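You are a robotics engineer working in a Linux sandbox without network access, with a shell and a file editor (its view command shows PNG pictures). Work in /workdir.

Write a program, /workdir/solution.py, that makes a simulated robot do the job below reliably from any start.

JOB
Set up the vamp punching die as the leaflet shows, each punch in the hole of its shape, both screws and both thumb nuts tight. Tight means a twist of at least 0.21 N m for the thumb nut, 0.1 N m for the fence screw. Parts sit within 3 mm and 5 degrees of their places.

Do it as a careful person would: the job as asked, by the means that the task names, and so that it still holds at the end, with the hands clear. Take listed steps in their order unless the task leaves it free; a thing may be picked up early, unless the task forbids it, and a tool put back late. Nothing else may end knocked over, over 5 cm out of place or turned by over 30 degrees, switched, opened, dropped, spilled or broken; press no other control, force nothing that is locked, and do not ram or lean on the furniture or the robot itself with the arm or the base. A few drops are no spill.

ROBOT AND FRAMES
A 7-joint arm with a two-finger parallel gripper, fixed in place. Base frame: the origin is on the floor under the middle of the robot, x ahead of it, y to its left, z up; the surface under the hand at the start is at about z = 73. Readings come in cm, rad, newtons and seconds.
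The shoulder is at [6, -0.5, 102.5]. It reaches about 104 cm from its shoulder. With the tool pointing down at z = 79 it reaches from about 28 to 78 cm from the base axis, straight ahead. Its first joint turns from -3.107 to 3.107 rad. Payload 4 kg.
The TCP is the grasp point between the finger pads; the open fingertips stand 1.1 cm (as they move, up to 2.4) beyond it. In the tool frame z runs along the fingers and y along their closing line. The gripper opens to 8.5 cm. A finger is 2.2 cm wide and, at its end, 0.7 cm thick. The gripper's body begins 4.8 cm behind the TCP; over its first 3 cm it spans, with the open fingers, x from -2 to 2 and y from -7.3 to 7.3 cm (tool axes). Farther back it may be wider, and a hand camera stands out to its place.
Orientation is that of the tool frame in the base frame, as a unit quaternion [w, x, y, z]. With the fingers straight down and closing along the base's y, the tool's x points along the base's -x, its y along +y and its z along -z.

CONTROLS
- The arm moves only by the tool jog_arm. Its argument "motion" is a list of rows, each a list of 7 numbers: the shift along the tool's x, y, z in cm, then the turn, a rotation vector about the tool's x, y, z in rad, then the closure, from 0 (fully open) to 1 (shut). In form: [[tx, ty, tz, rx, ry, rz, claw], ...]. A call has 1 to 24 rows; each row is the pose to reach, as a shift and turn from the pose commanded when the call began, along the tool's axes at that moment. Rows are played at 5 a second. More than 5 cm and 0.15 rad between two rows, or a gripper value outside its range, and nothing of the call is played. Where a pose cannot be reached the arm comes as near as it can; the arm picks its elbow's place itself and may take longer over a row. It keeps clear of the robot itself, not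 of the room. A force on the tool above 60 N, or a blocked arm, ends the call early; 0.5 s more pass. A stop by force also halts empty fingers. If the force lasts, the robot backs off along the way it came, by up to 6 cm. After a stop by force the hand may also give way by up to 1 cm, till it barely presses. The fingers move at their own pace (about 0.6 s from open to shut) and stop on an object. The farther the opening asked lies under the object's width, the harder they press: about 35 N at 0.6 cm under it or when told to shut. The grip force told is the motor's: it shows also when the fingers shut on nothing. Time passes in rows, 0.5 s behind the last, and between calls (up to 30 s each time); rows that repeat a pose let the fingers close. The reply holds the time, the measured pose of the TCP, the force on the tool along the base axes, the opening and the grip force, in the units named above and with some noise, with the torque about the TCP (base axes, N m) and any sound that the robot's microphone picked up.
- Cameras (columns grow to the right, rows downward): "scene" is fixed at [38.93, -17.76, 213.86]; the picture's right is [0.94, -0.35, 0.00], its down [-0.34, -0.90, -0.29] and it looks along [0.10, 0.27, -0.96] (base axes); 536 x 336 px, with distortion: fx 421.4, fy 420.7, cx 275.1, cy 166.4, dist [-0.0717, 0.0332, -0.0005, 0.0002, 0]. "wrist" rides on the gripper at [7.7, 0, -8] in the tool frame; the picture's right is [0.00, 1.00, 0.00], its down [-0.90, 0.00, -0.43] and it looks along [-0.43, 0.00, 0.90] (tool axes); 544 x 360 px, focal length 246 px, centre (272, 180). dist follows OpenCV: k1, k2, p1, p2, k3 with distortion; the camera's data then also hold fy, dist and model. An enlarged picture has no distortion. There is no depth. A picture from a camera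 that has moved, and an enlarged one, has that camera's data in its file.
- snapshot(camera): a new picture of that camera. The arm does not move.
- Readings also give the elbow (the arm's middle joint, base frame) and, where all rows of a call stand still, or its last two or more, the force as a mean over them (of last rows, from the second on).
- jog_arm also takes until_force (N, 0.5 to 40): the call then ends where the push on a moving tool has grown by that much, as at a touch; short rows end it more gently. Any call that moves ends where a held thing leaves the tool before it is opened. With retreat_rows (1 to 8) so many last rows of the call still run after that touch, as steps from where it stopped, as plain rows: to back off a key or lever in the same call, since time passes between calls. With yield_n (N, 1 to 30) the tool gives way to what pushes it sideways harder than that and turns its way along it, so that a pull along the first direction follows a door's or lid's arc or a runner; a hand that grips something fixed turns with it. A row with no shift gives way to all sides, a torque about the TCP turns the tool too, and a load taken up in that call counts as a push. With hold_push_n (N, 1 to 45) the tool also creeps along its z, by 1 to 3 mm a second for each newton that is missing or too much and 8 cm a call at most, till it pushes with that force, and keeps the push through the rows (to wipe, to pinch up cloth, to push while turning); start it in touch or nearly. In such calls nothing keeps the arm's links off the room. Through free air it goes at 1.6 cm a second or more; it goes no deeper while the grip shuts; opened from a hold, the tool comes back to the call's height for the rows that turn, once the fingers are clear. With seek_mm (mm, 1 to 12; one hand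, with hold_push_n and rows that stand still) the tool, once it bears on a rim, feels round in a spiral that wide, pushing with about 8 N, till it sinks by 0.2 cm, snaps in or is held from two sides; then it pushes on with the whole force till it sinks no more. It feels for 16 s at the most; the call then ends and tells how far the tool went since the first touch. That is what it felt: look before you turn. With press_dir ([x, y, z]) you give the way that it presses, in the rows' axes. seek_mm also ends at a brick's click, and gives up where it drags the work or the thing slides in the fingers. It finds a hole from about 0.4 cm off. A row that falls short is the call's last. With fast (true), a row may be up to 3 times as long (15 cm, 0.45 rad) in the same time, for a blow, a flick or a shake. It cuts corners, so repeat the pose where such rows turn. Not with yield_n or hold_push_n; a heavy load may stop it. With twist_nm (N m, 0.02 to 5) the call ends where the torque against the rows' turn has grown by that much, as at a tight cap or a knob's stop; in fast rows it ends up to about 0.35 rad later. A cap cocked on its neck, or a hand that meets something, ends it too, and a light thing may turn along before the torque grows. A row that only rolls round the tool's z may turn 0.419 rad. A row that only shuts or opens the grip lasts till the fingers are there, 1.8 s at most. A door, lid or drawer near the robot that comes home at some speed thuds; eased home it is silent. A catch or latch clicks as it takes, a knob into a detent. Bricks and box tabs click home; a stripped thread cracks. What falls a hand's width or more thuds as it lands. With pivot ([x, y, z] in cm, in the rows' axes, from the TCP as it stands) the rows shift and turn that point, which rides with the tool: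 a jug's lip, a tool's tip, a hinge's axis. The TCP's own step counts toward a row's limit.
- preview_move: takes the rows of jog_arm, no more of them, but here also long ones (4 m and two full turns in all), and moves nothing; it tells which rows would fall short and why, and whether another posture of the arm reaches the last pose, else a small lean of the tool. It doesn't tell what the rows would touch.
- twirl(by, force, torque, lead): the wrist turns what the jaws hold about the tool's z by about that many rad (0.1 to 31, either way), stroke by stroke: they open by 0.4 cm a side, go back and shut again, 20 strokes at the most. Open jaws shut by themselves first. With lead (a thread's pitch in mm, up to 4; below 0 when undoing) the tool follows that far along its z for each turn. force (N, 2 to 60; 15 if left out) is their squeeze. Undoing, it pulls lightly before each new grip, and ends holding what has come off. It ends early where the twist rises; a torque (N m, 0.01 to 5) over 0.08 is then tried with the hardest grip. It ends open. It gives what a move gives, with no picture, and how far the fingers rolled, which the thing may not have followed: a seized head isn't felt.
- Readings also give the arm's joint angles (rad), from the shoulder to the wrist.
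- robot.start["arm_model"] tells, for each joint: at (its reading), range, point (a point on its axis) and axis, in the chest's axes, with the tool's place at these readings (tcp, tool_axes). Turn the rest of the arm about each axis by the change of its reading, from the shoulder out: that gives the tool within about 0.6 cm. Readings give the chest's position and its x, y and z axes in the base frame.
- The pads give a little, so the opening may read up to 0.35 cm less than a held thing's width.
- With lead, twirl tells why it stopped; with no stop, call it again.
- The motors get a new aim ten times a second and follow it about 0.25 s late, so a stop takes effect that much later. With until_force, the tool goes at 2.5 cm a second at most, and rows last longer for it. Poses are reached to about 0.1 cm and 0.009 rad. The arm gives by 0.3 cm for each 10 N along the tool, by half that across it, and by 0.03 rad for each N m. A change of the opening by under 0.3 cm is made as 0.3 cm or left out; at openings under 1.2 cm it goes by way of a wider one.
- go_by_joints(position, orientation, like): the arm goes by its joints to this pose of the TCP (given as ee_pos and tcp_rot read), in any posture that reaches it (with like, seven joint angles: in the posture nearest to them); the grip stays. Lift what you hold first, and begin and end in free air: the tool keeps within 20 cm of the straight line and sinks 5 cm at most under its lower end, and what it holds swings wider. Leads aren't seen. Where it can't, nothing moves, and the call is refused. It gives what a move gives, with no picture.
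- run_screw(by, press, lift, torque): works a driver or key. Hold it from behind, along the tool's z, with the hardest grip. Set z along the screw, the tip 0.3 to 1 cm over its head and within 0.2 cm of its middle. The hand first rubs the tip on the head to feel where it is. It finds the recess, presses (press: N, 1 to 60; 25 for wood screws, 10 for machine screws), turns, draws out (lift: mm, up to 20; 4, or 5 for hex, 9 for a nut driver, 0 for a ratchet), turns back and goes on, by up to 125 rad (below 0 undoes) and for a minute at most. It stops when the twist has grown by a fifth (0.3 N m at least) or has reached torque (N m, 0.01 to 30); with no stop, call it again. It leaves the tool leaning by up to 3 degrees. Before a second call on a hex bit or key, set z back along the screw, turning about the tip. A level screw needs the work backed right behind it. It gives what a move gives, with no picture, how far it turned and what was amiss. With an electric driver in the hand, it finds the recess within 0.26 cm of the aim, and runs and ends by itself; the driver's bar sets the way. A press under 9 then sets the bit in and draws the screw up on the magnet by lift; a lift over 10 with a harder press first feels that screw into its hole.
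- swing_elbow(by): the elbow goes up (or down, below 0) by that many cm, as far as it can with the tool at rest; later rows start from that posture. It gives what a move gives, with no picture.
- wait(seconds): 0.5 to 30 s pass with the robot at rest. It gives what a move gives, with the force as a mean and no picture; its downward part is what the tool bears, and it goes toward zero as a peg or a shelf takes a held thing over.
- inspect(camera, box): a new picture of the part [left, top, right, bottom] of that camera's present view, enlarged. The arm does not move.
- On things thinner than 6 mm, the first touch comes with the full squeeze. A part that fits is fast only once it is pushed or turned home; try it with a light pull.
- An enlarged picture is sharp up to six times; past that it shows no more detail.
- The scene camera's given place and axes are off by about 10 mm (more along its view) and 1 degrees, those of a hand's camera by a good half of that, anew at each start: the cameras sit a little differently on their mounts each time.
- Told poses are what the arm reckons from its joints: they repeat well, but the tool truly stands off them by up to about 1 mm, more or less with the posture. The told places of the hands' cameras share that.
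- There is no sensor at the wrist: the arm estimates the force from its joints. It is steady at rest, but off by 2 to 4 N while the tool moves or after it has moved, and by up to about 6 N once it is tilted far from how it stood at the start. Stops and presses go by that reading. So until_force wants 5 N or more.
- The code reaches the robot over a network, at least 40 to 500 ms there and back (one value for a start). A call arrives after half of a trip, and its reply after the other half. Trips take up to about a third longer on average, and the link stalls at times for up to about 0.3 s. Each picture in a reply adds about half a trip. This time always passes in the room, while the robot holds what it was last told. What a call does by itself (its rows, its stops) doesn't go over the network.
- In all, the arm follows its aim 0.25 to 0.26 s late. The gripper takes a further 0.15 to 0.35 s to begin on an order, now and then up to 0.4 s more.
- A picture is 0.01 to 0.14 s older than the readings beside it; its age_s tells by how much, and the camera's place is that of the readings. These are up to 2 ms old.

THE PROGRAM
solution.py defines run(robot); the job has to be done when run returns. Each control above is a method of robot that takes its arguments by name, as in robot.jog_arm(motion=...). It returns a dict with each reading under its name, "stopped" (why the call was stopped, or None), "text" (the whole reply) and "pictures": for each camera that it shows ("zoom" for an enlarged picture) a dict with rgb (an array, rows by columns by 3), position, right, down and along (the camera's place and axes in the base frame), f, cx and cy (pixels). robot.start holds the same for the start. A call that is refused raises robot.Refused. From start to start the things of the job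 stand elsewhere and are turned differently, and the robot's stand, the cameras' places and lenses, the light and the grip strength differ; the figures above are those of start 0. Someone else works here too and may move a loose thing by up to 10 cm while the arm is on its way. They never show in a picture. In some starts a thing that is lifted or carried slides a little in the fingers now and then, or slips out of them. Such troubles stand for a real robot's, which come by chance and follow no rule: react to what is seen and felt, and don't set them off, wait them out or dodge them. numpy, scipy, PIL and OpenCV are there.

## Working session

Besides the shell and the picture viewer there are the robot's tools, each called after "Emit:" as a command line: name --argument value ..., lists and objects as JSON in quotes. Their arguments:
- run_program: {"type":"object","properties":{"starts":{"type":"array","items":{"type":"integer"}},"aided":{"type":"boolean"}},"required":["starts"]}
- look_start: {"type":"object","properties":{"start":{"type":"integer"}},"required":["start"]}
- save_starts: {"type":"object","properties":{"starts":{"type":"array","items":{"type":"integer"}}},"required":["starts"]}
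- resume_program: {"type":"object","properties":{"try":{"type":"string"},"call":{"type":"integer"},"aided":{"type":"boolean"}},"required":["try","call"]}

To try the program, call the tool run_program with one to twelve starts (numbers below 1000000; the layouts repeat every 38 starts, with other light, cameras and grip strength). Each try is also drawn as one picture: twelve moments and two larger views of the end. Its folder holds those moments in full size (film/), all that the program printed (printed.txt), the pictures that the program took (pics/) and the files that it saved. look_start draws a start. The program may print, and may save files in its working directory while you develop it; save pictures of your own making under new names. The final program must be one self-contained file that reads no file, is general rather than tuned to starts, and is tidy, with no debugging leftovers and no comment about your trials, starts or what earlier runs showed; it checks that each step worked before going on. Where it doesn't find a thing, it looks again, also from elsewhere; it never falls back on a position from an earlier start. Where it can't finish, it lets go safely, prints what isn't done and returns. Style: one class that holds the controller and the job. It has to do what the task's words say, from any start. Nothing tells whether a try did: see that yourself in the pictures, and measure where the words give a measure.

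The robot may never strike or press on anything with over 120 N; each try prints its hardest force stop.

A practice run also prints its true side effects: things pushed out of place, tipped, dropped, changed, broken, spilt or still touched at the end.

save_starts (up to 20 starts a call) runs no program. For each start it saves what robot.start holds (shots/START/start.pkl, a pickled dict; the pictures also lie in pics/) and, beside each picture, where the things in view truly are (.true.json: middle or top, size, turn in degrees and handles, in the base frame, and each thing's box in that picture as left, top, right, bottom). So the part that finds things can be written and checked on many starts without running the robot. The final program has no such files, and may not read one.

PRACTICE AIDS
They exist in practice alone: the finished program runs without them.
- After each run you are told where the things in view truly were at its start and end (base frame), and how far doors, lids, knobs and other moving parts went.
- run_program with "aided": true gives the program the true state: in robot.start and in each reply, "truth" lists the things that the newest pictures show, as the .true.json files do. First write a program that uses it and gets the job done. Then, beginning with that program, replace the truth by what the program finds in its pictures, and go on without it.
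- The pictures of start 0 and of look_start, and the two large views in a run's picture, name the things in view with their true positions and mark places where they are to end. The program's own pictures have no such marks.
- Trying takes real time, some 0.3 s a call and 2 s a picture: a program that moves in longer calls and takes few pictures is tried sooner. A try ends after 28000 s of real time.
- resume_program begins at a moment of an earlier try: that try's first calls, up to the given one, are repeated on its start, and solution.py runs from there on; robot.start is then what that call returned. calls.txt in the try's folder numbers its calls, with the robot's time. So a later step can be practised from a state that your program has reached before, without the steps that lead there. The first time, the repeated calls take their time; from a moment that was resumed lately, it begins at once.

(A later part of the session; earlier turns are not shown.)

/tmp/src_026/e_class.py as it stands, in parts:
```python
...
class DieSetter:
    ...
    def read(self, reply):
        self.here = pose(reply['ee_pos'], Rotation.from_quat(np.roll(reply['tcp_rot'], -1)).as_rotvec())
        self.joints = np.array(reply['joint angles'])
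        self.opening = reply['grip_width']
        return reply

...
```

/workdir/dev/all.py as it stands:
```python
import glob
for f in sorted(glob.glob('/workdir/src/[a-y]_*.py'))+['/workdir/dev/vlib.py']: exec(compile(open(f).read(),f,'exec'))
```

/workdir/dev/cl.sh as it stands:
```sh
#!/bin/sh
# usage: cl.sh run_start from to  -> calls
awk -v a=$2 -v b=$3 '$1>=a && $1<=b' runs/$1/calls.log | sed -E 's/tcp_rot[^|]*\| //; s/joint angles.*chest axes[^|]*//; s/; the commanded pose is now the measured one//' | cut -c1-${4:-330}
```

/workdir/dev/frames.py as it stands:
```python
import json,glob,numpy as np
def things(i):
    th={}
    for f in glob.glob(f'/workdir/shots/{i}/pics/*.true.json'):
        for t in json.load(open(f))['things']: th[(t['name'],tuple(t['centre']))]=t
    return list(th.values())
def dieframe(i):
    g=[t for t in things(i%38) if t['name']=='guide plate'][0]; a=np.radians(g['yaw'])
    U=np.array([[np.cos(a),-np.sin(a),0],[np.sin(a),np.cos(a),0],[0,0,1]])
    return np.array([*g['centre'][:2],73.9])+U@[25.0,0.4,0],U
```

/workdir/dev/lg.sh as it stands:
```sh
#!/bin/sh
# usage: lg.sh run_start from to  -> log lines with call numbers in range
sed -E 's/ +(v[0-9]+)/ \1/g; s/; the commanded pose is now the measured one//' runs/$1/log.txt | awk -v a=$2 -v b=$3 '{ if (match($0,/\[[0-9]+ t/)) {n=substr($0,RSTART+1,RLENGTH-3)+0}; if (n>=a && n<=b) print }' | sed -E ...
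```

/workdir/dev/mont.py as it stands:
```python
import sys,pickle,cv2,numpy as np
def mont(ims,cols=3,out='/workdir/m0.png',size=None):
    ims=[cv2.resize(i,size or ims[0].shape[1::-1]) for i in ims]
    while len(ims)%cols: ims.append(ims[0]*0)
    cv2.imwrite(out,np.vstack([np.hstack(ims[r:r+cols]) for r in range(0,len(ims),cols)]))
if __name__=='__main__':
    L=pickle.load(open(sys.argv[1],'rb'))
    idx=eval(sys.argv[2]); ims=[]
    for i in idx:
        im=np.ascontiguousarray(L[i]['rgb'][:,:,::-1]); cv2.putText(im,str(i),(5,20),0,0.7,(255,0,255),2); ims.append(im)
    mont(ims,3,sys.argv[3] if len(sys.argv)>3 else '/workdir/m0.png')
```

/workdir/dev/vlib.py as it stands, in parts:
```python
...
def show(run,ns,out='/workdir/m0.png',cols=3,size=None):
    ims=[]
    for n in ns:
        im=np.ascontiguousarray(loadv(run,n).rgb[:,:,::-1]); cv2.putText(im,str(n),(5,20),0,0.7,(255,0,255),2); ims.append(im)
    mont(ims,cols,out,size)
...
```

```bash
cd /workdir && dev/lg.sh 026_start12 60 125 260; dev/cl.sh 026_start12 92 101 420; ls runs/026_start12 | head -30; cat dev/hooks.py; cat dev/vlib.py
```

```text
 v27 v28[63 t120] examine fence 0.77 [-0.02 -10.00 0.00 t0 h0.1] was [0.02 -9.98 0.02 t0 h-0.0]
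[63 t120] plan fence [1.08] 1.7999999999999998 0.35 seat
 v29[66 t125] last look 0.73 [-0.031 -0.02  -0.   ] tool [-0.02 -10.00 2.74 t180 h0.1] [ 1.018  0.787  0.56   1.607 -0.501  0.894 -1.058]
[69 t130] gripped -0.02 1.8 1.8 [ 0.024  0.    -0.016]
 v30[72 t134] in hand [0. 0. 0.] [0. 0. 0.] 1.8
[73 t137] put 0.02 [-0.02 -3.70 4.32 t180 h-0.0] [ 0.969  0.941  0.527  1.365 -0.511  0.974 -1.119]
 v31 v32 v33 v34[81 t146] die 0.47 [-0.00 -0.00 -0.00 t0 h-0.0]
[81 t146] examine fence 0.7 [0.01 -3.67 1.60 t1 h180.0] was [-0.00 -3.70 1.60 t0 h180.0]
[81 t146] SEATED fence [0.01 -3.66 1.60 t0 h180.0]
[81 t146] STATE i0 call 81
 v35 v36[86 t153] examine screw 0.58 [9.03 -15.76 0.30 t82 h-57.3] was [9.04 -15.75 0.33 t85 h-57.7]
[86 t153] plan screw [1.972] 1.1 0.35 seat
 v37[89 t164] last look 0.53 [-0.015  0.004  0.   ] tool [10.80 -18.48 2.52 t128 h-57.1] [-0.387  0.878 -0.323  2.126 -1.412  0.679 -0.253]
[92 t169] gripped 0.01 1.08 1.1 [ 0.02   0.    -0.015]
 v38[96 t180] in hand [0. 0. 0.] [0. 0. 0.] 1.04
[97 t185] put -0.04 [-5.76 -4.92 5.42 t150 h45.0] [ 1.326  0.813  0.452  1.808  0.421  0.326 -1.431]
 v39 v40 v41 v42[105 t193] die 0.28 [0.02 0.04 -0.00 t0 h0.0]
[105 t193] fence 0.13 [0.01 -3.88 1.60 t0 h179.8] False
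[105 t193] examine screw 0.2 [-3.09 -3.44 3.87 t111 h6.7] was [-4.49 -3.87 1.43 t0 h-135.2]
 v43 v44 v45 v46[111 t214] die 0.48 [0.03 -0.00 0.00 t0 h0.1]
[111 t214] examine screw 0.16 [-3.09 -3.39 3.90 t112 h8.1] was [-4.49 -3.87 1.43 t0 h-135.2]
[111 t214] SETBACK the screw is not where it was 
92 jog_arm 1 {} time_s: 169.3 | ee_pos: [47.35, 18.57, 76.34] | force: [3.6, 2.5, 2.8] | mean force: [3.46, 2.53, 2.81] | moment: [-0.58, 0.47, 0.65] | grip_width: 1.08 | finger_force: 37.4 | 
93 jog_arm 5 {} time_s: 170.9 | ee_pos: [47.32, 18.56, 78.83] | force: [3.3, 3.1, 0.8] | mean force: [3.32, 3.27, 0.89] | moment: [-0.49, 0.39, 0.48] | grip_width: 1.08 | finger_force: 38.1 | 
94 jog_arm 24 {} time_s: 176.3 | ee_pos: [36.59, 20.89, 79.05] | force: [1.8, 0.7, -2.0] | moment: [-0.19, 0.33, 0.08] | grip_width: 1.08 | finger_force: 38.3 | 
95 jog_arm 18 {} time_s: 180.4 | ee_pos: [45.2, 39.87, 85.72] | force: [-1.5, 0.6, -0.6] | mean force: [-1.58, 0.66, -0.69] | moment: [-0.05, -0.53, 0.13] | grip_width: 1.04 | finger_force: 37.6 | 
97 jog_arm 12 {'until_force': 12} time_s: 184.8 | ee_pos: [45.25, 39.81, 79.19] | force: [-0.6, -0.1, 0.8] | mean force: [-0.74, -0.05, 0.67] | moment: [0.01, -0.14, 0.14] | grip_width: 1.04 | finger_force: 38.0 | 
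98 jog_arm 1 {} time_s: 185.9 | ee_pos: [45.25, 39.83, 79.22] | force: [-1.3, -1.0, -1.9] | mean force: [-1.32, -0.03, -0.1] | moment: [0.13, -0.48, 0.2] | grip_width: 1.84 | finger_force: 0.0 | 
99 jog_arm 5 {} time_s: 187.4 | ee_pos: [45.28, 39.88, 81.75] | force: [-1.0, -1.7, -1.1] | mean force: [-1.03, -1.8, -0.95] | moment: [0.18, -0.41, 0.19] | grip_width: 1.84 | finger_force: 0.0 | 
100 jog_arm 11 {} time_s: 190.3 | ee_pos: [44.97, 39.92, 90.42] | force: [1.0, 0.4, -0.8] | mean force: [0.85, 0.25, -0.72] | moment: [0.02, -0.14, 0.04] | grip_width: 1.84 | finger_force: 0.1 | 
calls.log
calls.txt
film
film.png
log.txt
pics
printed.txt
solution.py
state_i0.pkl
state_s1.pkl
state_s2.pkl
state_s3.pkl
state_s4.pkl
v000.pkl
v001.pkl
v002.pkl
v003.pkl
v004.pkl
v005.pkl
v006.pkl
v007.pkl
v008.pkl
v009.pkl
v010.pkl
v011.pkl
v012.pkl
v013.pkl
v014.pkl
v015.pkl
v016.pkl


# ======== development hooks
import pickle, time
np.set_printoptions(precision=3, suppress=True, linewidth=200)
class Spy:
    def __init__(s, robot): s.r = robot; s.calls = 0; s.time = robot.start['time_s']; s.f = open('calls.log', 'w'); s.truth = robot.start.get('truth')
    def __getattr__(s, name):
        a = getattr(s.r, name)
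        if name in ('start', 'Refused'): return a
        def call(**kw):
            s.calls += 1
            try: r = a(**kw)
            except s.r.Refused as e: print(s.calls, name, kw, 'REFUSED', e, file=s.f, flush=True); raise
            s.time = r.get('time_s', s.time)
            if name != 'inspect': print(s.calls, name, len(kw.get('motion', [])), {k: v for k, v in kw.items() if k != 'motion'}, r['text'].replace('\n', ' | ')[:900], file=s.f, flush=True)
            return r
        return call
class Dev(DieSetter):
    def __init__(s, robot):
        s.log = open('log.txt', 'w'); s.shots = []; s.t0 = time.time()
        if 'wrist' not in robot.start.get('pictures', {}): robot.start['pictures'] = robot.snapshot(camera='wrist')['pictures']
        super().__init__(Spy(robot))
    def note(s, *a): print('[%d t%.0f r%.0f c%.0f]' % (s.robot.calls, s.robot.time, time.time() - s.t0, time.process_time()), *a, file=s.log, flush=True)
    def photo(s, *a, **k):
        v = super().photo(*a, **k); v.n = len(s.shots); s.shots.append(0); print('   v%d' % v.n, file=s.log, end='')
        pickle.dump(vars(v), open('v%03d.pkl' % v.n, 'wb')); return v
    def where(s, place, board=False):
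        D = inv(s.board if board else s.base.place) @ place
        return '[%.2f %.2f %.2f t%.0f h%.1f]' % (*D[:3, 3], np.degrees(np.arccos(np.clip(D[2, 2], -1, 1))), np.degrees(np.arctan2(D[1, 0], D[0, 0])))
    def save(s, name):
        st = {k: getattr(s, k) for k in ('board', 'balance', 'correction', 'told_mount', 'goal', 'claw', 'surveys', 'outdated', 'backdrop', 'lens')}
        st['things'] = [{**vars(t), 'sort': t.sort.name} for t in s.things]
        st['steps'] = [dict(tries=p.tries, firm=p.firm, tight=p.tight, thing=next((i for i, t in enumerate(s.things) if t is p.thing), None)) for p in s.steps]
        pickle.dump(st, open('state_%s.pkl' % name, 'wb')); s.note('STATE', name, 'call', s.robot.calls)
    def load(s, path):
        st = pickle.load(open(path, 'rb')); kinds = {k.name: k for k in FLAT_SORTS + SMALL_SORTS + (BASE,)}
        st['things'] = [Record(**{**t, 'sort': kinds[t['sort']]}) for t in st['things']]
        for p, q in zip(s.steps, st.pop('steps')): vars(p).update(q); p.thing = None if q['thing'] is None else st['things'][q['thing']]
        vars(s).update(st); s.base = s.things[0]; s.chart()
import sys,pickle,time,glob
sys.path.insert(0,'/workdir/dev')
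from frames import dieframe,things
from mont import mont
import numpy as np
np.set_printoptions(precision=3,suppress=True,linewidth=170)
def draw(view,items,scale=1,crop=None):
    im=cv2.resize(np.ascontiguousarray(view.rgb[:,:,::-1]),None,fx=scale,fy=scale,interpolation=cv2.INTER_CUBIC)
    for body,place,bl,*c in items:
        _,px,n,_=contour(changed(view,blockers=bl),body,place)
        for p in px: cv2.circle(im,tuple(int(x) for x in np.round(((p+0.5)*scale-0.5)*16)),12,c[0] if c else (255,0,255),-1,cv2.LINE_AA,4)
    return im
def fit_dims(make,sight,x0,spread,reaches,verbose=False):
    """sight: list of (view, key, place(x), blockers); make(x,key)->shape. joint GN over x (dims and poses)."""
    x=np.array(x0,float); spread=np.array(spread,float); ims=[tones(s[0]) for s in sight]
    for reach in reaches:
        rows=[]; sup=[]; cache={}
        def mk(k,key):
            if (k,key) not in cache:
                y=x.copy()
                if k>=0: y[k]+=1e-5
                cache[k,key]=make(y,key)
            return cache[k,key]
        for im,(v,key,place,bl,idx) in zip(ims,sight):
            b=mk(-1,key); T=place(x); pts,px,n,_=contour(changed(v,blockers=bl),b,T)
            if len(pts)<4: sup.append(0); continue
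            look={tuple(p):i for i,p in enumerate(b.points)}; ii=np.array([look[tuple(p)] for p in pts])
            span=max(2,reach*v.f/norm(carry(T,b.middle))); off,cl=nearest_edges(im,px,n,span)
            J=np.zeros((len(pts),len(x)))
            for k in idx:
                y=x.copy(); y[k]+=1e-5; bb=mk(k,key) if k<make.n else b
                if len(bb.points)!=len(b.points): bb=b
                J[:,k]=((project(v,carry(place(y),bb.points[ii]))-px)*n).sum(1)/1e-5*spread[k]
            rows.append((J,off,cl,np.full(len(pts),span))); sup.append((cl*np.exp(-(off/span)**2)).mean())
        J,off,cl,span=(np.concatenate(c) for c in zip(*rows)); st=np.zeros(len(x))
        for _ in range(4):
            w=cl/span**2/(1+(3*(off-J@st)/span)**2)
            st=np.linalg.solve(J.T*w@J+np.eye(len(x)),J.T*w@off-(x-x0)/spread)
        x=x+st*spread
    return x,np.array(sup)
def loadv(run,n):
    v=Record(**pickle.load(open(f'/workdir/runs/{run}/v{n:03d}.pkl','rb')))
    if not hasattr(v,'scale'):
        ray=v.eye[:3,:3]@np.r_[(np.array([272,180])-v.centre)/v.f,1]; v.scale=v.f/((75-v.eye[2,3])/ray[2])
    return v
def show(run,ns,out='/workdir/m0.png',cols=3,size=None):
    ims=[]
    for n in ns:
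        im=np.ascontiguousarray(loadv(run,n).rgb[:,:,::-1]); cv2.putText(im,str(n),(5,20),0,0.7,(255,0,255),2); ims.append(im)
    mont(ims,cols,out,size)
STARTS=(0,2,4,9,10,11,13,14,16,19)
def loads(st,r='019'):
    run=f'{r}_start{st}'; S=pickle.load(open(f'/workdir/runs/{run}/survey.pkl','rb')); return S,[loadv(run,n) for n in S['views']]
def ortho(V,frame,corner,extent,z,cell,grid=5):
    size=tuple(int(e/cell) for e in extent); acc=np.zeros((size[1],size[0],3),np.float32); cov=np.zeros(size[::-1],np.float32)
    for v in V:
        pl=frame@pose((*corner,z)); m=plan_view(v,open_pixels(v),pl,size,cell); acc+=plan_view(v,v.rgb.astype(np.float32),pl,size,cell)*m[...,None]; cov+=m
    im=np.ascontiguousarray((acc/np.maximum(cov,1e-3)[...,None]).astype(np.uint8)[::-1,:,::-1])
    if grid:
        for u in np.arange(np.ceil(corner[0]/grid)*grid,corner[0]+extent[0],grid):
            for w in np.arange(np.ceil(corner[1]/grid)*grid,corner[1]+extent[1],grid):
                p=(int(round((u-corner[0])/cell)),size[1]-1-int(round((w-corner[1])/cell))); cv2.drawMarker(im,p,(255,0,255),cv2.MARKER_CROSS,7)
    return im
def strip(V,k,T,r=2.6,n=3,size=200,over=True):
    ims=[]
    for v in cut_outs(V,carry(T,k.body.middle),r)[:n]:
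        sc=size/max(v.rgb.shape[:2]); im=draw(v,[(k.body,inv(v.eye)@T,v.blockers)] if over else [],sc)
        c=np.zeros((size,size,3),np.uint8); c[:im.shape[0],:im.shape[1]]=im[:size,:size]; ims.append(c)
    return ims+[np.zeros((size,size,3),np.uint8)]*(n-len(ims))
def offline(S,quiet=False):
    s=DieSetter.__new__(DieSetter); s.board=s.frame=S['frame']; s.steps=[]; s.correction=S['correction']; s.told_mount=S['told_mount']
    s.things=[Record(sort=BASE,place=s.frame,seated=True,trusted=True)]; s.notes=[]; s.backdrop=STAND,s.frame@pose((3,22,-.9))@pose(turn=X*deg(60)); s.seat=s.wanted=None; s.note=(lambda *a: s.notes.append(a)) if quiet else (lambda *a: print(*a)); return s
def describe(s,t):
    D=inv(s.frame)@t.place; return '%s%s[%.1f,%.1f,%.2f t%.0f]'%(t.sort.name[:5],'?'*(not t.trusted),*D[:3,3],np.degrees(np.arccos(np.clip(D[2,2],-1,1))))
def state(run,name=None):
    fs=sorted(glob.glob(f'/workdir/runs/{run}/state_s*.pkl')); st=pickle.load(open(f'/workdir/runs/{run}/state_{name}.pkl' if name else fs[0],'rb'))
    kinds={k.name:k for k in FLAT_SORTS+SMALL_SORTS+(BASE,)}; st['things']=[Record(**{**t,'sort':kinds[t['sort']]}) for t in st['things']]
    s=DieSetter.__new__(DieSetter); steps=st.pop('steps',None); vars(s).update(st); s.note=print; s.held=None; s.base=s.things[0]
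    if 'frame' in st: s.board=st['frame']
    s.frame=s.base.place; s.where=lambda T,b=False: wh(s,T)
    s.steps=[Record(sort=k,seat=p,thing=None,tries=0,heights=[],firm=False,tight=False) for k,p in LEAFLET_STEPS]
    for p,q in zip(s.steps,steps or []): vars(p).update(q); p.thing=None if q['thing'] is None else s.things[q['thing']]
    return s
def bright(im,g=0.6): return np.ascontiguousarray((255*(im/255)**g).astype(np.uint8))
def lab(im,t): cv2.putText(im,str(t),(5,20),0,0.6,(255,0,255),2); return im
def wh(s,T):
    D=inv(s.frame)@T; return '[%.2f %.2f %.2f t%.0f h%.1f]'%(*D[:3,3],np.degrees(np.arccos(np.clip(D[2,2],-1,1))),np.degrees(np.arctan2(D[1,0],D[0,0])))
KINDS=lambda: {k.name:k for k in FLAT_SORTS+SMALL_SORTS}
def hands(name=None):
    H=[Record(**h) for f in 'ab' for h in pickle.load(open(f'/workdir/dev/hand_{f}.pkl','rb'))]
    H=[h for h in H if name is None or h.name.startswith(name)]
    for h in H: h.view=changed(loadv(h.run,h.n),eye=h.mount); h.sort=KINDS()[h.name]; h.tag=h.run[9:]+'/%d'%h.n
    return H
def tile(v,items,T,k,size=300,g=0.75,r=None):
    c=project(v,carry(inv(v.eye)@T,k.body.middle)); half=(r or k.body.radius+0.5)*v.f/carry(inv(v.eye)@T,k.body.middle)[2]
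    sc=size/2/half; M=np.array([[sc,0,size/2-sc*c[0]],[0,sc,size/2-sc*c[1]]])
    w=changed(v,rgb=bright(cv2.warpAffine(v.rgb,M,(size,size),flags=cv2.INTER_CUBIC),g),f=v.f*sc,centre=(v.centre-c)*sc+size/2)
    return draw(w,[(b,inv(v.eye)@P_,v.blockers,*col) for b,P_,*col in items])
_loadv=loadv
@lru_cache(None)
def gain_of(run):
    v=_loadv(run,1); m=v.rgb[open_pixels(v)==0].mean(0); return np.float32(m.max()/m)
def loadv(run,n):
    v=_loadv(run,n)
    if not hasattr(v,'balance'): v.balance=gain_of(run)
    return v
def survey_views(run,k):
    txt=open(f'/workdir/runs/{run}/log.txt').read(); i=txt.index(f'STATE s{k} '); ns=[int(n) for n in re.findall(r' v(\d+)',txt[:i])]
    cnt=(18 if (k-1)%3<2 else 24)+(4 if k>1 else 0); return ns[-cnt:]
RUNS20=[f'023_start{i}' if i in (1,5,6,8,12,15,17,18,4,9,10,14) else f'022_start{i}' for i in range(20)]
```

```bash
cd /workdir && export OPENBLAS_NUM_THREADS=1 && cat > /tmp/a.py <<'E'
exec(open('/workdir/dev/all.py').read()); exec(open('/workdir/dev/vlib.py').read())
show('026_start12',[32,34,37,38,39,40,41,42,43],cols=3)
E
python3 /tmp/a.py
```

```text
(no output)
```

View /workdir/m0.png

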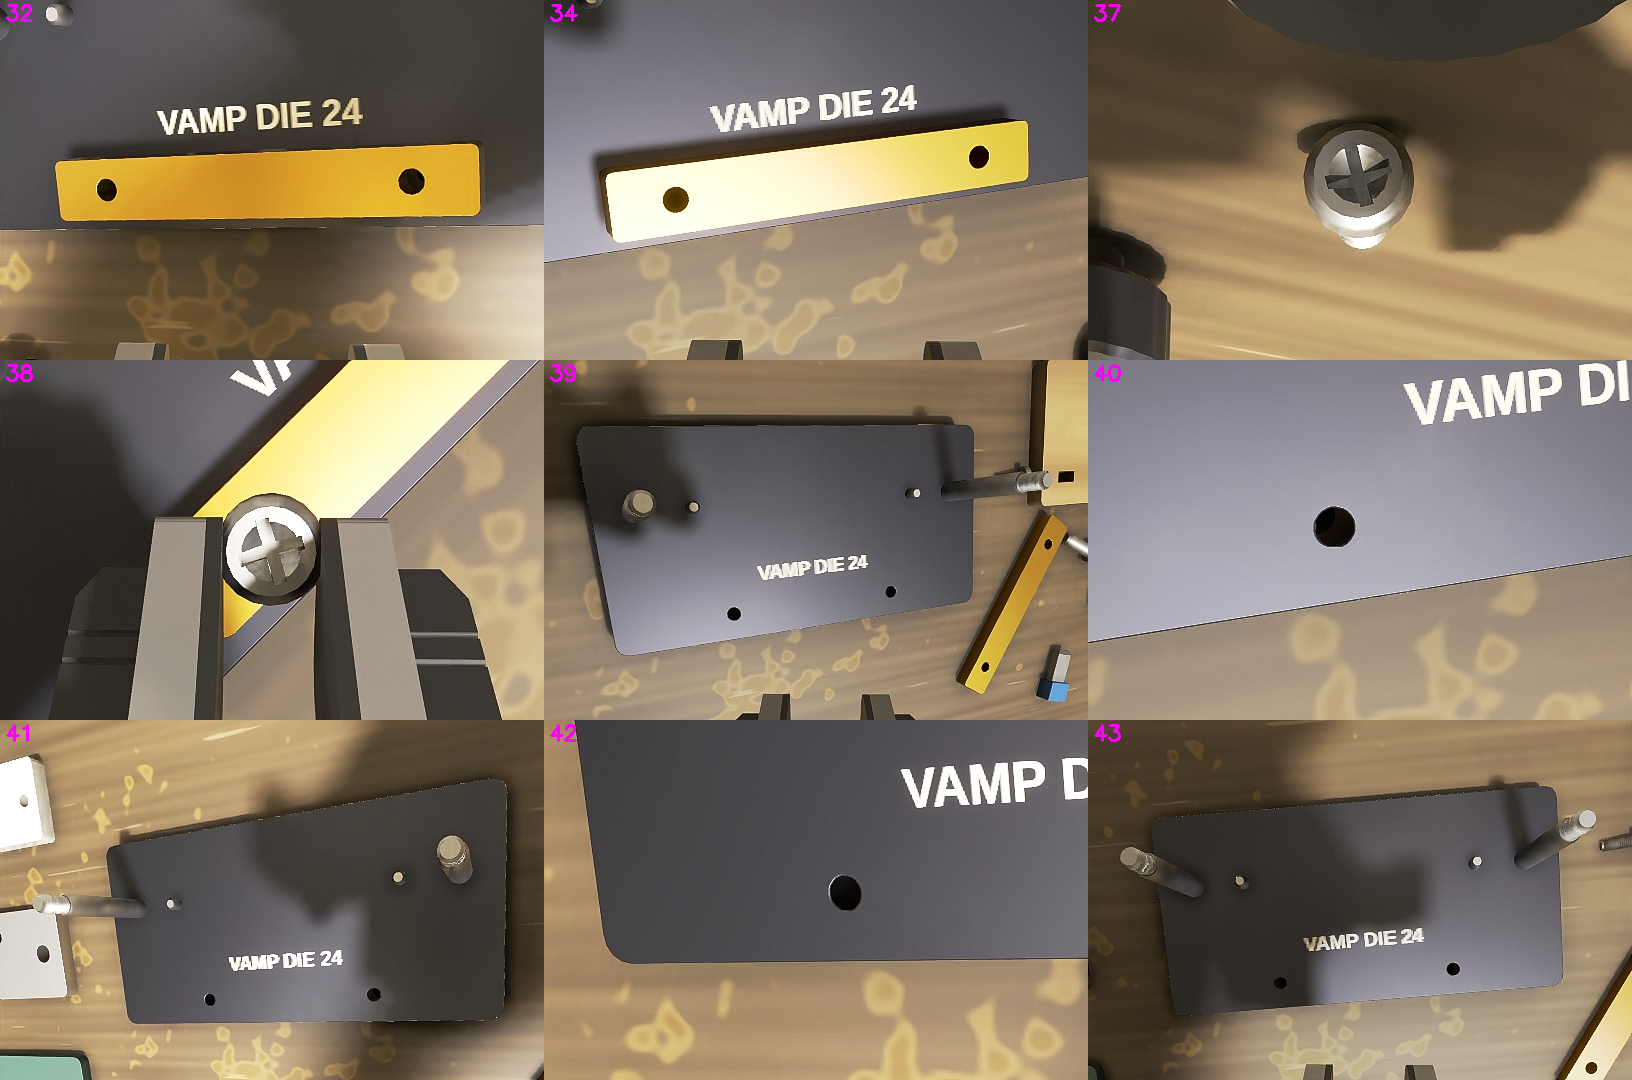

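```bash
cd /workdir && for r in runs/02[2-6]_*; do awk -v r=$r '/plan screw.*seat/{p=1} p&&/ put /{printf "%s %s |", r, $0; q=1; p=0} q&&/sought/{printf " SOUGHT"} q&&/\] fence /{printf " %s |", $0} q&&/examine screw/{print $0; q=0}' $r/log.txt | sed -E 's/ +v[0-9]+//g; s/\[([0-9]+) t[0-9]+ r[0-9]+ c[0-9]+\]/\1/; s/\[([0-9]+) t[0-9]+ r[0-9]+ c[0-9]+\]//g; s/\] \[[^]]*\] \|/] |/; s/ was.*//; s/runs.//; s/start//; s/examine screw//'; done | cut -c1-170 | awk '{print}' | tail -75
```

```text
022_0 105 put -0.03 [-6.05 -4.41 5.45 t150 h22.5] |  fence 0.69 [0.03 -3.70 1.60 t0 h-179.6] |  0.65 [-4.47 -3.72 1.47 t1 h-157.6]
022_0 130 put 0.04 [3.26 -2.39 5.38 t150 h135.0] |  fence 0.68 [0.04 -3.71 1.60 t0 h-179.6] |  0.76 [4.49 -3.59 1.44 t3 h44.8]
022_10 195 put -0.04 [-5.63 -4.78 5.54 t150 h45.0] |  fence 0.62 [0.06 -3.62 1.60 t0 h-180.0] |  0.47 [-4.39 -3.51 1.61 t16 h45.1]
022_10 218 put -0.0 [3.48 -2.54 5.54 t158 h135.0] |  fence 0.61 [0.06 -3.62 1.60 t0 h-179.9] |  0.74 [4.45 -3.72 1.40 t1 h-45.0]
022_11 144 put -0.06 [-4.44 -2.42 5.62 t165 h90.0] |  fence 0.65 [0.06 -3.69 1.60 t0 h-179.9] |  0.62 [-4.46 -3.71 1.46 t1 h-90.0]
022_11 168 put 0.0 [3.48 -2.60 5.54 t158 h135.0] |  fence 0.63 [0.06 -3.69 1.60 t0 h-179.9] |  0.72 [4.49 -3.71 1.43 t0 h-45.1]
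022_13 117 put 0.01 [-3.02 -4.38 5.42 t150 h157.5] |  fence 0.64 [-0.09 -3.72 1.60 t0 h-179.9] |  0.59 [-4.60 -3.65 1.45 t3 h90.1]
022_13 203 put 0.06 [-36.62 6.91 2.44 t180 h164.5] |  0.54 [-21.74 4.60 0.23 t79 h157.2]
022_13 242 put -0.01 [4.99 -2.34 5.52 t158 h67.5] |  fence 0.62 [-0.10 -3.72 1.60 t0 h-179.9] |  0.57 [4.45 -3.72 1.37 t1 h-112.5]
022_14 191 put 0.8 [-3.22 -5.03 5.03 t120 h-45.0] | SOUGHT  fence 0.5 [-0.08 -3.44 1.60 t0 h177.3] |  0.43 [-4.69 -3.49 1.87 t7 h45.2]
022_16 130 put 0.81 [-3.38 -4.88 5.46 t150 h135.0] | SOUGHT  fence 0.67 [-0.03 -3.73 1.60 t0 h-179.1] |  0.55 [-4.43 -3.72 1.47 t12 h90.6]
022_16 217 put -0.03 [2.82 -3.67 5.45 t150 h-0.0] |  fence 0.66 [-0.02 -3.74 1.60 t0 h-179.1] |  0.75 [4.45 -3.67 1.43 t1 h179.9]
022_19 132 put -0.05 [-3.36 -2.68 5.57 t158 h45.0] |  fence 0.63 [0.08 -3.72 1.60 t0 h179.7] |  0.56 [-4.32 -3.62 1.52 t5 h90.5]
022_19 159 put 0.11 [5.06 -2.57 5.61 t165 h67.5] |  fence 0.66 [0.08 -3.71 1.60 t0 h179.6] |  0.86 [4.48 -3.72 1.49 t0 h-112.5]
022_2 144 put 0.0 [-6.07 -4.38 5.51 t150 h22.5] |  fence 0.57 [-0.02 -3.71 1.60 t0 h180.0] |  0.54 [-4.49 -3.73 1.50 t0 h-157.5]
022_2 168 put 0.02 [4.96 -2.55 5.56 t165 h67.5] |  fence 0.57 [-0.02 -3.71 1.60 t0 h-180.0] |  0.71 [4.47 -3.71 1.47 t1 h-112.5]
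022_3 130 put 0.06 [-3.48 -2.60 5.51 t158 h45.0] |  fence 0.61 [-0.07 -3.70 1.60 t0 h179.8] |  0.65 [-4.48 -3.73 1.36 t1 h-135.0]
022_3 155 put 0.01 [3.37 -2.65 5.52 t158 h135.0] |  fence 0.62 [-0.07 -3.71 1.60 t0 h180.0] |  0.72 [4.48 -3.73 1.38 t1 h-45.0]
022_4 258 put -0.06 [-3.34 -2.58 5.56 t158 h45.0] |  fence 0.66 [0.06 -3.69 1.60 t0 h0.2] |  0.59 [-4.39 -3.70 1.60 t1 h-134.9]
022_4 283 put 0.05 [5.68 -2.56 5.66 t158 h45.0] |  fence 0.62 [0.08 -3.70 1.60 t0 h0.2] |  0.7 [4.58 -3.72 1.76 t8 h44.6]
022_4 949 put 0.05 [0.01 1.50 4.03 t180 h-0.0] |  fence 0.12 [0.83 -4.70 1.60 t0 h-13.9] |022_7 124 put -0.08 [-4.49 -2.42 5.59 t165 h90.0] |  fence 0.62 [-0.00 -3.66 1.6
022_7 148 put 0.0 [2.84 -3.68 5.54 t150 h-0.0] |  fence 0.59 [0.07 -3.67 1.60 t0 h179.9] |  0.69 [4.48 -3.69 1.55 t1 h179.8]
022_9 183 put -0.02 [-5.08 -2.33 5.52 t158 h112.5] |  fence 0.57 [0.08 -4.01 1.60 t0 h178.0] |  0.59 [-4.47 -3.70 1.52 t1 h-67.5]
022_9 634 put -0.03 [5.13 -2.36 5.57 t158 h67.5] |  fence 0.65 [0.05 -3.72 1.69 t0 h-0.2] |  0.78 [4.46 -3.69 1.49 t1 h-112.4]
023_1 194 put -0.07 [-2.70 -3.68 5.48 t150 h-0.0] |  fence 0.66 [0.06 -3.69 1.60 t0 h180.0] True |  0.56 [-4.65 -3.75 1.37 t5 h45.0]
023_1 220 put 0.01 [5.04 -2.53 5.55 t165 h67.5] |  fence 0.66 [0.07 -3.66 1.60 t0 h-180.0] True |  0.75 [4.47 -3.69 1.52 t0 h-112.5]
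023_10 336 put 0.02 [37.78 -17.74 2.73 t179 h-40.5] |  0.6 [-37.29 -16.98 0.29 t80 h-142.9]
023_10 355 put -0.01 [-3.42 -2.52 5.42 t158 h45.0] |  fence 0.61 [-0.02 -3.69 1.60 t0 h179.8] True |  0.53 [-4.48 -3.70 1.46 t1 h-135.1]
023_10 380 put -0.08 [3.42 -2.64 5.51 t158 h135.0] |  fence 0.61 [-0.03 -3.69 1.60 t0 h179.8] True |  0.75 [4.47 -3.72 1.46 t1 h-45.0]
023_12 96 put 0.03 [-5.69 -4.86 5.51 t150 h45.0] |  fence 0.65 [0.91 -3.46 1.60 t0 h177.1] False |  0.41 [-4.00 -3.33 1.13 t17 h45.0]
023_12 207 put 0.04 [-3.31 -2.55 5.49 t158 h45.0] |  fence 0.67 [0.12 -3.61 1.60 t0 h179.6] True |  0.66 [-4.35 -3.66 0.83 t4 h45.2]
023_14 95 put 0.04 [-2.83 -3.74 5.49 t150 h0.0] |  fence 0.6 [-0.01 -3.75 1.60 t0 h179.9] True |  0.49 [-4.42 -3.70 1.54 t1 h179.9]
023_14 136 put -0.04 [3.42 -2.68 5.57 t158 h135.0] |  fence 0.59 [0.04 -3.74 1.60 t0 h179.9] True |  0.61 [4.39 -3.79 1.55 t4 h45.1]
023_17 111 put 0.03 [-3.30 -2.61 5.52 t158 h45.0] |  fence 0.66 [0.10 -3.68 1.60 t0 h180.0] True |  0.55 [-4.44 -3.72 1.46 t1 h-135.0]
023_17 137 put 0.01 [5.21 -2.21 5.71 t158 h67.5] |  fence 0.64 [0.11 -3.68 1.60 t0 h180.0] True |  0.7 [4.47 -3.69 1.53 t0 h-112.7]
023_18 160 put 0.02 [-5.08 -2.37 5.51 t158 h112.5] |  fence 0.59 [-0.02 -3.75 1.60 t0 h-0.4] True |  0.54 [-4.44 -3.72 1.52 t2 h-67.6]
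023_18 281 put 0.08 [5.07 -2.32 5.53 t158 h67.5] |  fence 0.57 [-0.01 -3.75 1.60 t0 h-0.3] True |  0.83 [4.47 -3.71 1.53 t1 h-112.5]
023_4 114 put 0.0 [-2.56 -4.46 4.86 t120 h-22.5] |  fence 0.69 [0.07 -3.71 1.60 t0 h179.8] True |  0.58 [-4.41 -3.68 1.54 t1 h157.4]
023_4 139 put -0.02 [5.05 -2.54 5.54 t165 h67.5] |  fence 0.67 [0.10 -3.70 1.60 t0 h179.9] True |  0.72 [4.50 -3.68 1.55 t0 h-112.7]
023_5 115 put -0.03 [-4.43 -5.56 5.30 t142 h90.0] |  fence 0.62 [0.09 -3.71 1.60 t0 h179.9] True |  0.69 [-4.44 -3.70 1.49 t2 h-89.8]
023_5 140 put -0.0 [4.59 -2.46 5.55 t165 h90.0] |  fence 0.58 [-0.05 -3.87 1.60 t0 h178.8] False |  0.71 [4.39 -3.74 1.77 t17 h44.3]
023_6 193 put -0.02 [-6.07 -4.31 5.51 t150 h22.5] |  fence 0.62 [-0.02 -3.68 1.60 t0 h179.9] True |  0.56 [-4.49 -3.72 1.37 t1 h-157.4]
023_6 218 put 0.02 [5.05 -2.30 5.55 t158 h67.5] |  fence 0.61 [0.00 -3.70 1.60 t0 h-180.0] True |  0.67 [4.51 -3.74 1.37 t0 h-112.2]
023_8 108 put -0.02 [-3.33 -4.86 5.47 t150 h135.0] |  fence 0.63 [0.04 -3.68 1.60 t0 h-179.9] True |  0.48 [-4.49 -3.70 1.45 t1 h-45.1]
023_8 134 put 0.04 [5.59 -2.61 5.59 t158 h45.0] |  fence 0.62 [0.04 -3.68 1.60 t0 h-180.0] True |  0.77 [4.59 -3.75 1.50 t3 h90.0]
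023_9 131 put 0.03 [-5.05 -2.34 5.54 t158 h112.5] |  fence 0.58 [0.02 -3.75 1.60 t0 h-179.8] True |  0.56 [-4.44 -3.72 1.47 t1 h-67.5]
023_9 155 put -0.0 [5.11 -2.31 5.57 t158 h67.5] |  fence 0.59 [0.03 -3.73 1.60 t0 h-179.7] True |  0.65 [4.47 -3.69 1.47 t1 h-112.5]
026_1 115 put 0.83 [-3.01 -5.08 4.87 t120 h-45.0] | SOUGHT  fence 0.67 [-0.02 -3.78 1.60 t0 h180.0] True |  0.75 [-4.44 -3.79 1.52 t3 h44.9]
026_1 142 put -0.02 [3.40 -2.70 5.50 t158 h135.0] |  fence 0.67 [0.02 -3.77 1.60 t0 h-179.9] True |  0.78 [4.44 -3.69 1.54 t1 h-45.1]
026_12 97 put -0.04 [-5.76 -4.92 5.42 t150 h45.0] |  fence 0.13 [0.01 -3.88 1.60 t0 h179.8] False |  0.2 [-3.09 -3.44 3.87 t111 h6.7]
026_15 130 put 0.62 [-3.47 -2.61 5.59 t158 h45.0] | SOUGHT  fence 0.51 [0.01 -3.72 1.60 t0 h-178.7] False |  0.67 [-4.27 -3.68 1.56 t5 h90.2]
026_20 129 put 0.04 [-3.36 -2.59 5.56 t158 h45.0] |  fence 0.69 [0.07 -3.69 1.60 t0 h179.6] True |  0.62 [-4.37 -3.58 1.68 t15 h44.9]
026_20 153 put 0.03 [3.02 -4.37 5.51 t150 h22.5] |  fence 0.66 [0.08 -3.69 1.60 t0 h179.6] True |  0.64 [4.63 -3.66 1.67 t15 h45.1]
026_21 151 put 0.03 [-3.34 -2.69 5.59 t158 h45.0] |  fence 0.65 [0.09 -3.72 1.60 t0 h-179.9] True |  0.81 [-4.43 -3.69 1.53 t1 h-135.3]
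026_21 177 put 0.03 [5.20 -2.24 5.59 t158 h67.5] |  fence 0.67 [0.12 -3.72 1.60 t0 h-179.9] True |  0.82 [4.51 -3.70 1.50 t0 h-112.6]
026_22 96 put 0.05 [-2.68 -4.40 4.78 t120 h-22.5] |  fence 0.67 [0.00 -3.62 1.60 t0 h179.6] True |  0.77 [-4.45 -3.59 1.46 t3 h45.0]
026_22 124 put 0.04 [5.91 -5.06 4.91 t120 h-45.0] |  fence 0.65 [0.03 -3.62 1.60 t0 h179.5] True |  0.82 [4.47 -3.68 1.52 t0 h135.0]
026_23 127 put 0.03 [-3.01 -5.13 4.90 t120 h-45.0] |  fence 0.71 [0.06 -3.72 1.60 t0 h179.8] True |  0.82 [-4.49 -3.71 1.46 t1 h134.7]
026_23 151 put -0.06 [5.12 -2.38 5.53 t158 h67.5] |  fence 0.68 [0.06 -3.69 1.60 t0 h-179.9] True |  0.85 [4.48 -3.71 1.42 t0 h-112.2]
026_24 112 put -0.02 [-3.14 -2.44 5.43 t150 h45.0] |  fence 0.63 [0.08 -3.71 1.60 t0 h180.0] True |  0.77 [-4.45 -3.73 1.39 t2 h-134.9]
026_24 137 put -0.0 [5.18 -2.27 5.54 t158 h67.5] |  fence 0.65 [0.08 -3.71 1.60 t0 h179.9] True |  0.87 [4.49 -3.71 1.40 t0 h-112.5]
026_25 131 put -0.05 [-5.07 -2.36 5.54 t158 h112.5] |  fence 0.57 [-0.02 -3.75 1.60 t0 h179.7] True |  0.73 [-4.46 -3.72 1.52 t1 h-67.8]
026_25 156 put 0.03 [4.48 -2.50 5.63 t165 h90.0] |  fence 0.56 [-0.01 -3.72 1.60 t0 h179.8] True |  0.68 [4.45 -3.71 1.52 t1 h-89.8]
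026_26 93 put -0.05 [-3.34 -4.83 5.52 t150 h135.0] |  fence 0.73 [0.01 -3.69 1.60 t0 h179.9] True |  0.78 [-4.50 -3.71 1.45 t0 h-45.2]
026_26 137 put 0.08 [5.40 -2.82 5.65 t165 h45.0] |  fence 0.72 [0.01 -3.70 1.60 t0 h179.9] True |  0.83 [4.47 -3.71 1.41 t0 h-135.0]
026_27 214 put 0.01 [12.77 -11.58 2.66 t180 h-19.3] |  0.6 [11.10 -10.94 0.37 t81 h160.2]
026_27 233 put -0.02 [-2.61 -3.70 5.45 t150 h-0.0] |  fence 0.63 [0.02 -3.63 1.60 t0 h-179.5] True |  0.78 [-4.45 -3.69 1.44 t1 h-179.6]
026_27 258 put -0.05 [3.45 -2.53 5.68 t158 h135.0] |  fence 0.6 [0.08 -3.63 1.60 t0 h-179.6] True |  0.87 [4.47 -3.69 1.54 t0 h-44.9]
026_28 222 put 0.0 [19.72 -6.07 2.65 t180 h-30.5] |  0.59 [18.22 -5.14 0.29 t79 h-32.1]
026_28 241 put 0.06 [-5.02 -2.32 5.56 t158 h112.5] |  fence 0.59 [0.08 -3.74 1.60 t0 h179.9] True |  0.73 [-4.45 -3.72 1.41 t1 h-67.5]
026_28 267 put 0.02 [5.64 -2.69 5.54 t158 h45.0] |  fence 0.57 [0.06 -3.74 1.60 t0 h179.8] True |  0.74 [4.47 -3.72 1.53 t1 h-135.0]
```

```bash
cd /workdir; grep -n "drag" runs/026_start12/log.txt | head -3 | cut -c1-150; dev/lg.sh 026_start12 395 470 170 | grep -v found
```

```text
96:[241 t510 r1087 c449] drag [14.51 14.12 4.23 t168 h75.0] [-0.352 -2.475  0.   ]
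118:[311 t643 r1265 c511] drag [14.30 13.75 3.80 t168 h75.0] [ 0.002 -2.121  0.   ]
140:[367 t752 r1437 c585] drag [14.36 13.43 3.79 t168 h75.0] [ 0.001 -1.414  0.   ]
 v165 v166[399 t828] examine screw 0.58 [15.25 12.59 0.28 t81 h166.0] was [15.26 11.17 0.26 t81 h165.0]
[399 t828] drag [14.32 13.37 3.78 t168 h75.0] [ 0.001 -1.414  0.   ]
 v167 v168[407 t846] examine screw 0.56 [15.24 12.58 0.32 t82 h165.0] was [15.25 11.18 0.26 t81 h165.9]
[407 t846] drag [14.31 13.37 3.78 t168 h75.0] [ 0.001 -1.414  0.   ]
 v169 v170[415 t865] examine screw 0.56 [15.20 12.58 0.28 t80 h164.3] was [15.23 11.17 0.27 t82 h165.1]
[415 t865] drag [14.29 13.39 3.81 t168 h75.0] [ 0.001 -1.414  0.   ]
 v171 v172[423 t882] examine screw 0.59 [15.22 12.58 0.27 t81 h163.8] was [15.20 11.17 0.25 t80 h164.4]
[423 t882] drag [14.30 13.38 3.78 t168 h75.0] [ 0.001 -1.414  0.   ]
 v173 v174[431 t899] examine screw 0.58 [15.23 12.56 0.33 t81 h164.2] was [15.22 11.16 0.27 t81 h163.8]
[431 t899] drag [14.30 13.36 3.78 t168 h75.0] [ 0.001 -1.414  0.   ]
 v175 v176[439 t918] examine screw 0.55 [15.20 12.56 0.28 t80 h164.1] was [15.22 11.14 0.27 t81 h163.8]
[439 t918] drag [14.28 13.37 3.80 t168 h75.0] [ 0.001 -1.414  0.   ]
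 v177 v178[447 t935] examine screw 0.58 [15.19 12.57 0.31 t82 h164.4] was [15.20 11.15 0.25 t80 h164.2]
[447 t935] drag [14.26 13.37 3.78 t168 h75.0] [ 0.001 -1.414  0.   ]
 v179 v180[455 t952] examine screw 0.58 [15.19 12.56 0.28 t82 h163.3] was [15.18 11.15 0.28 t82 h164.2]
[455 t952] drag [14.27 13.37 3.78 t168 h75.0] [ 0.001 -1.414  0.   ]
```

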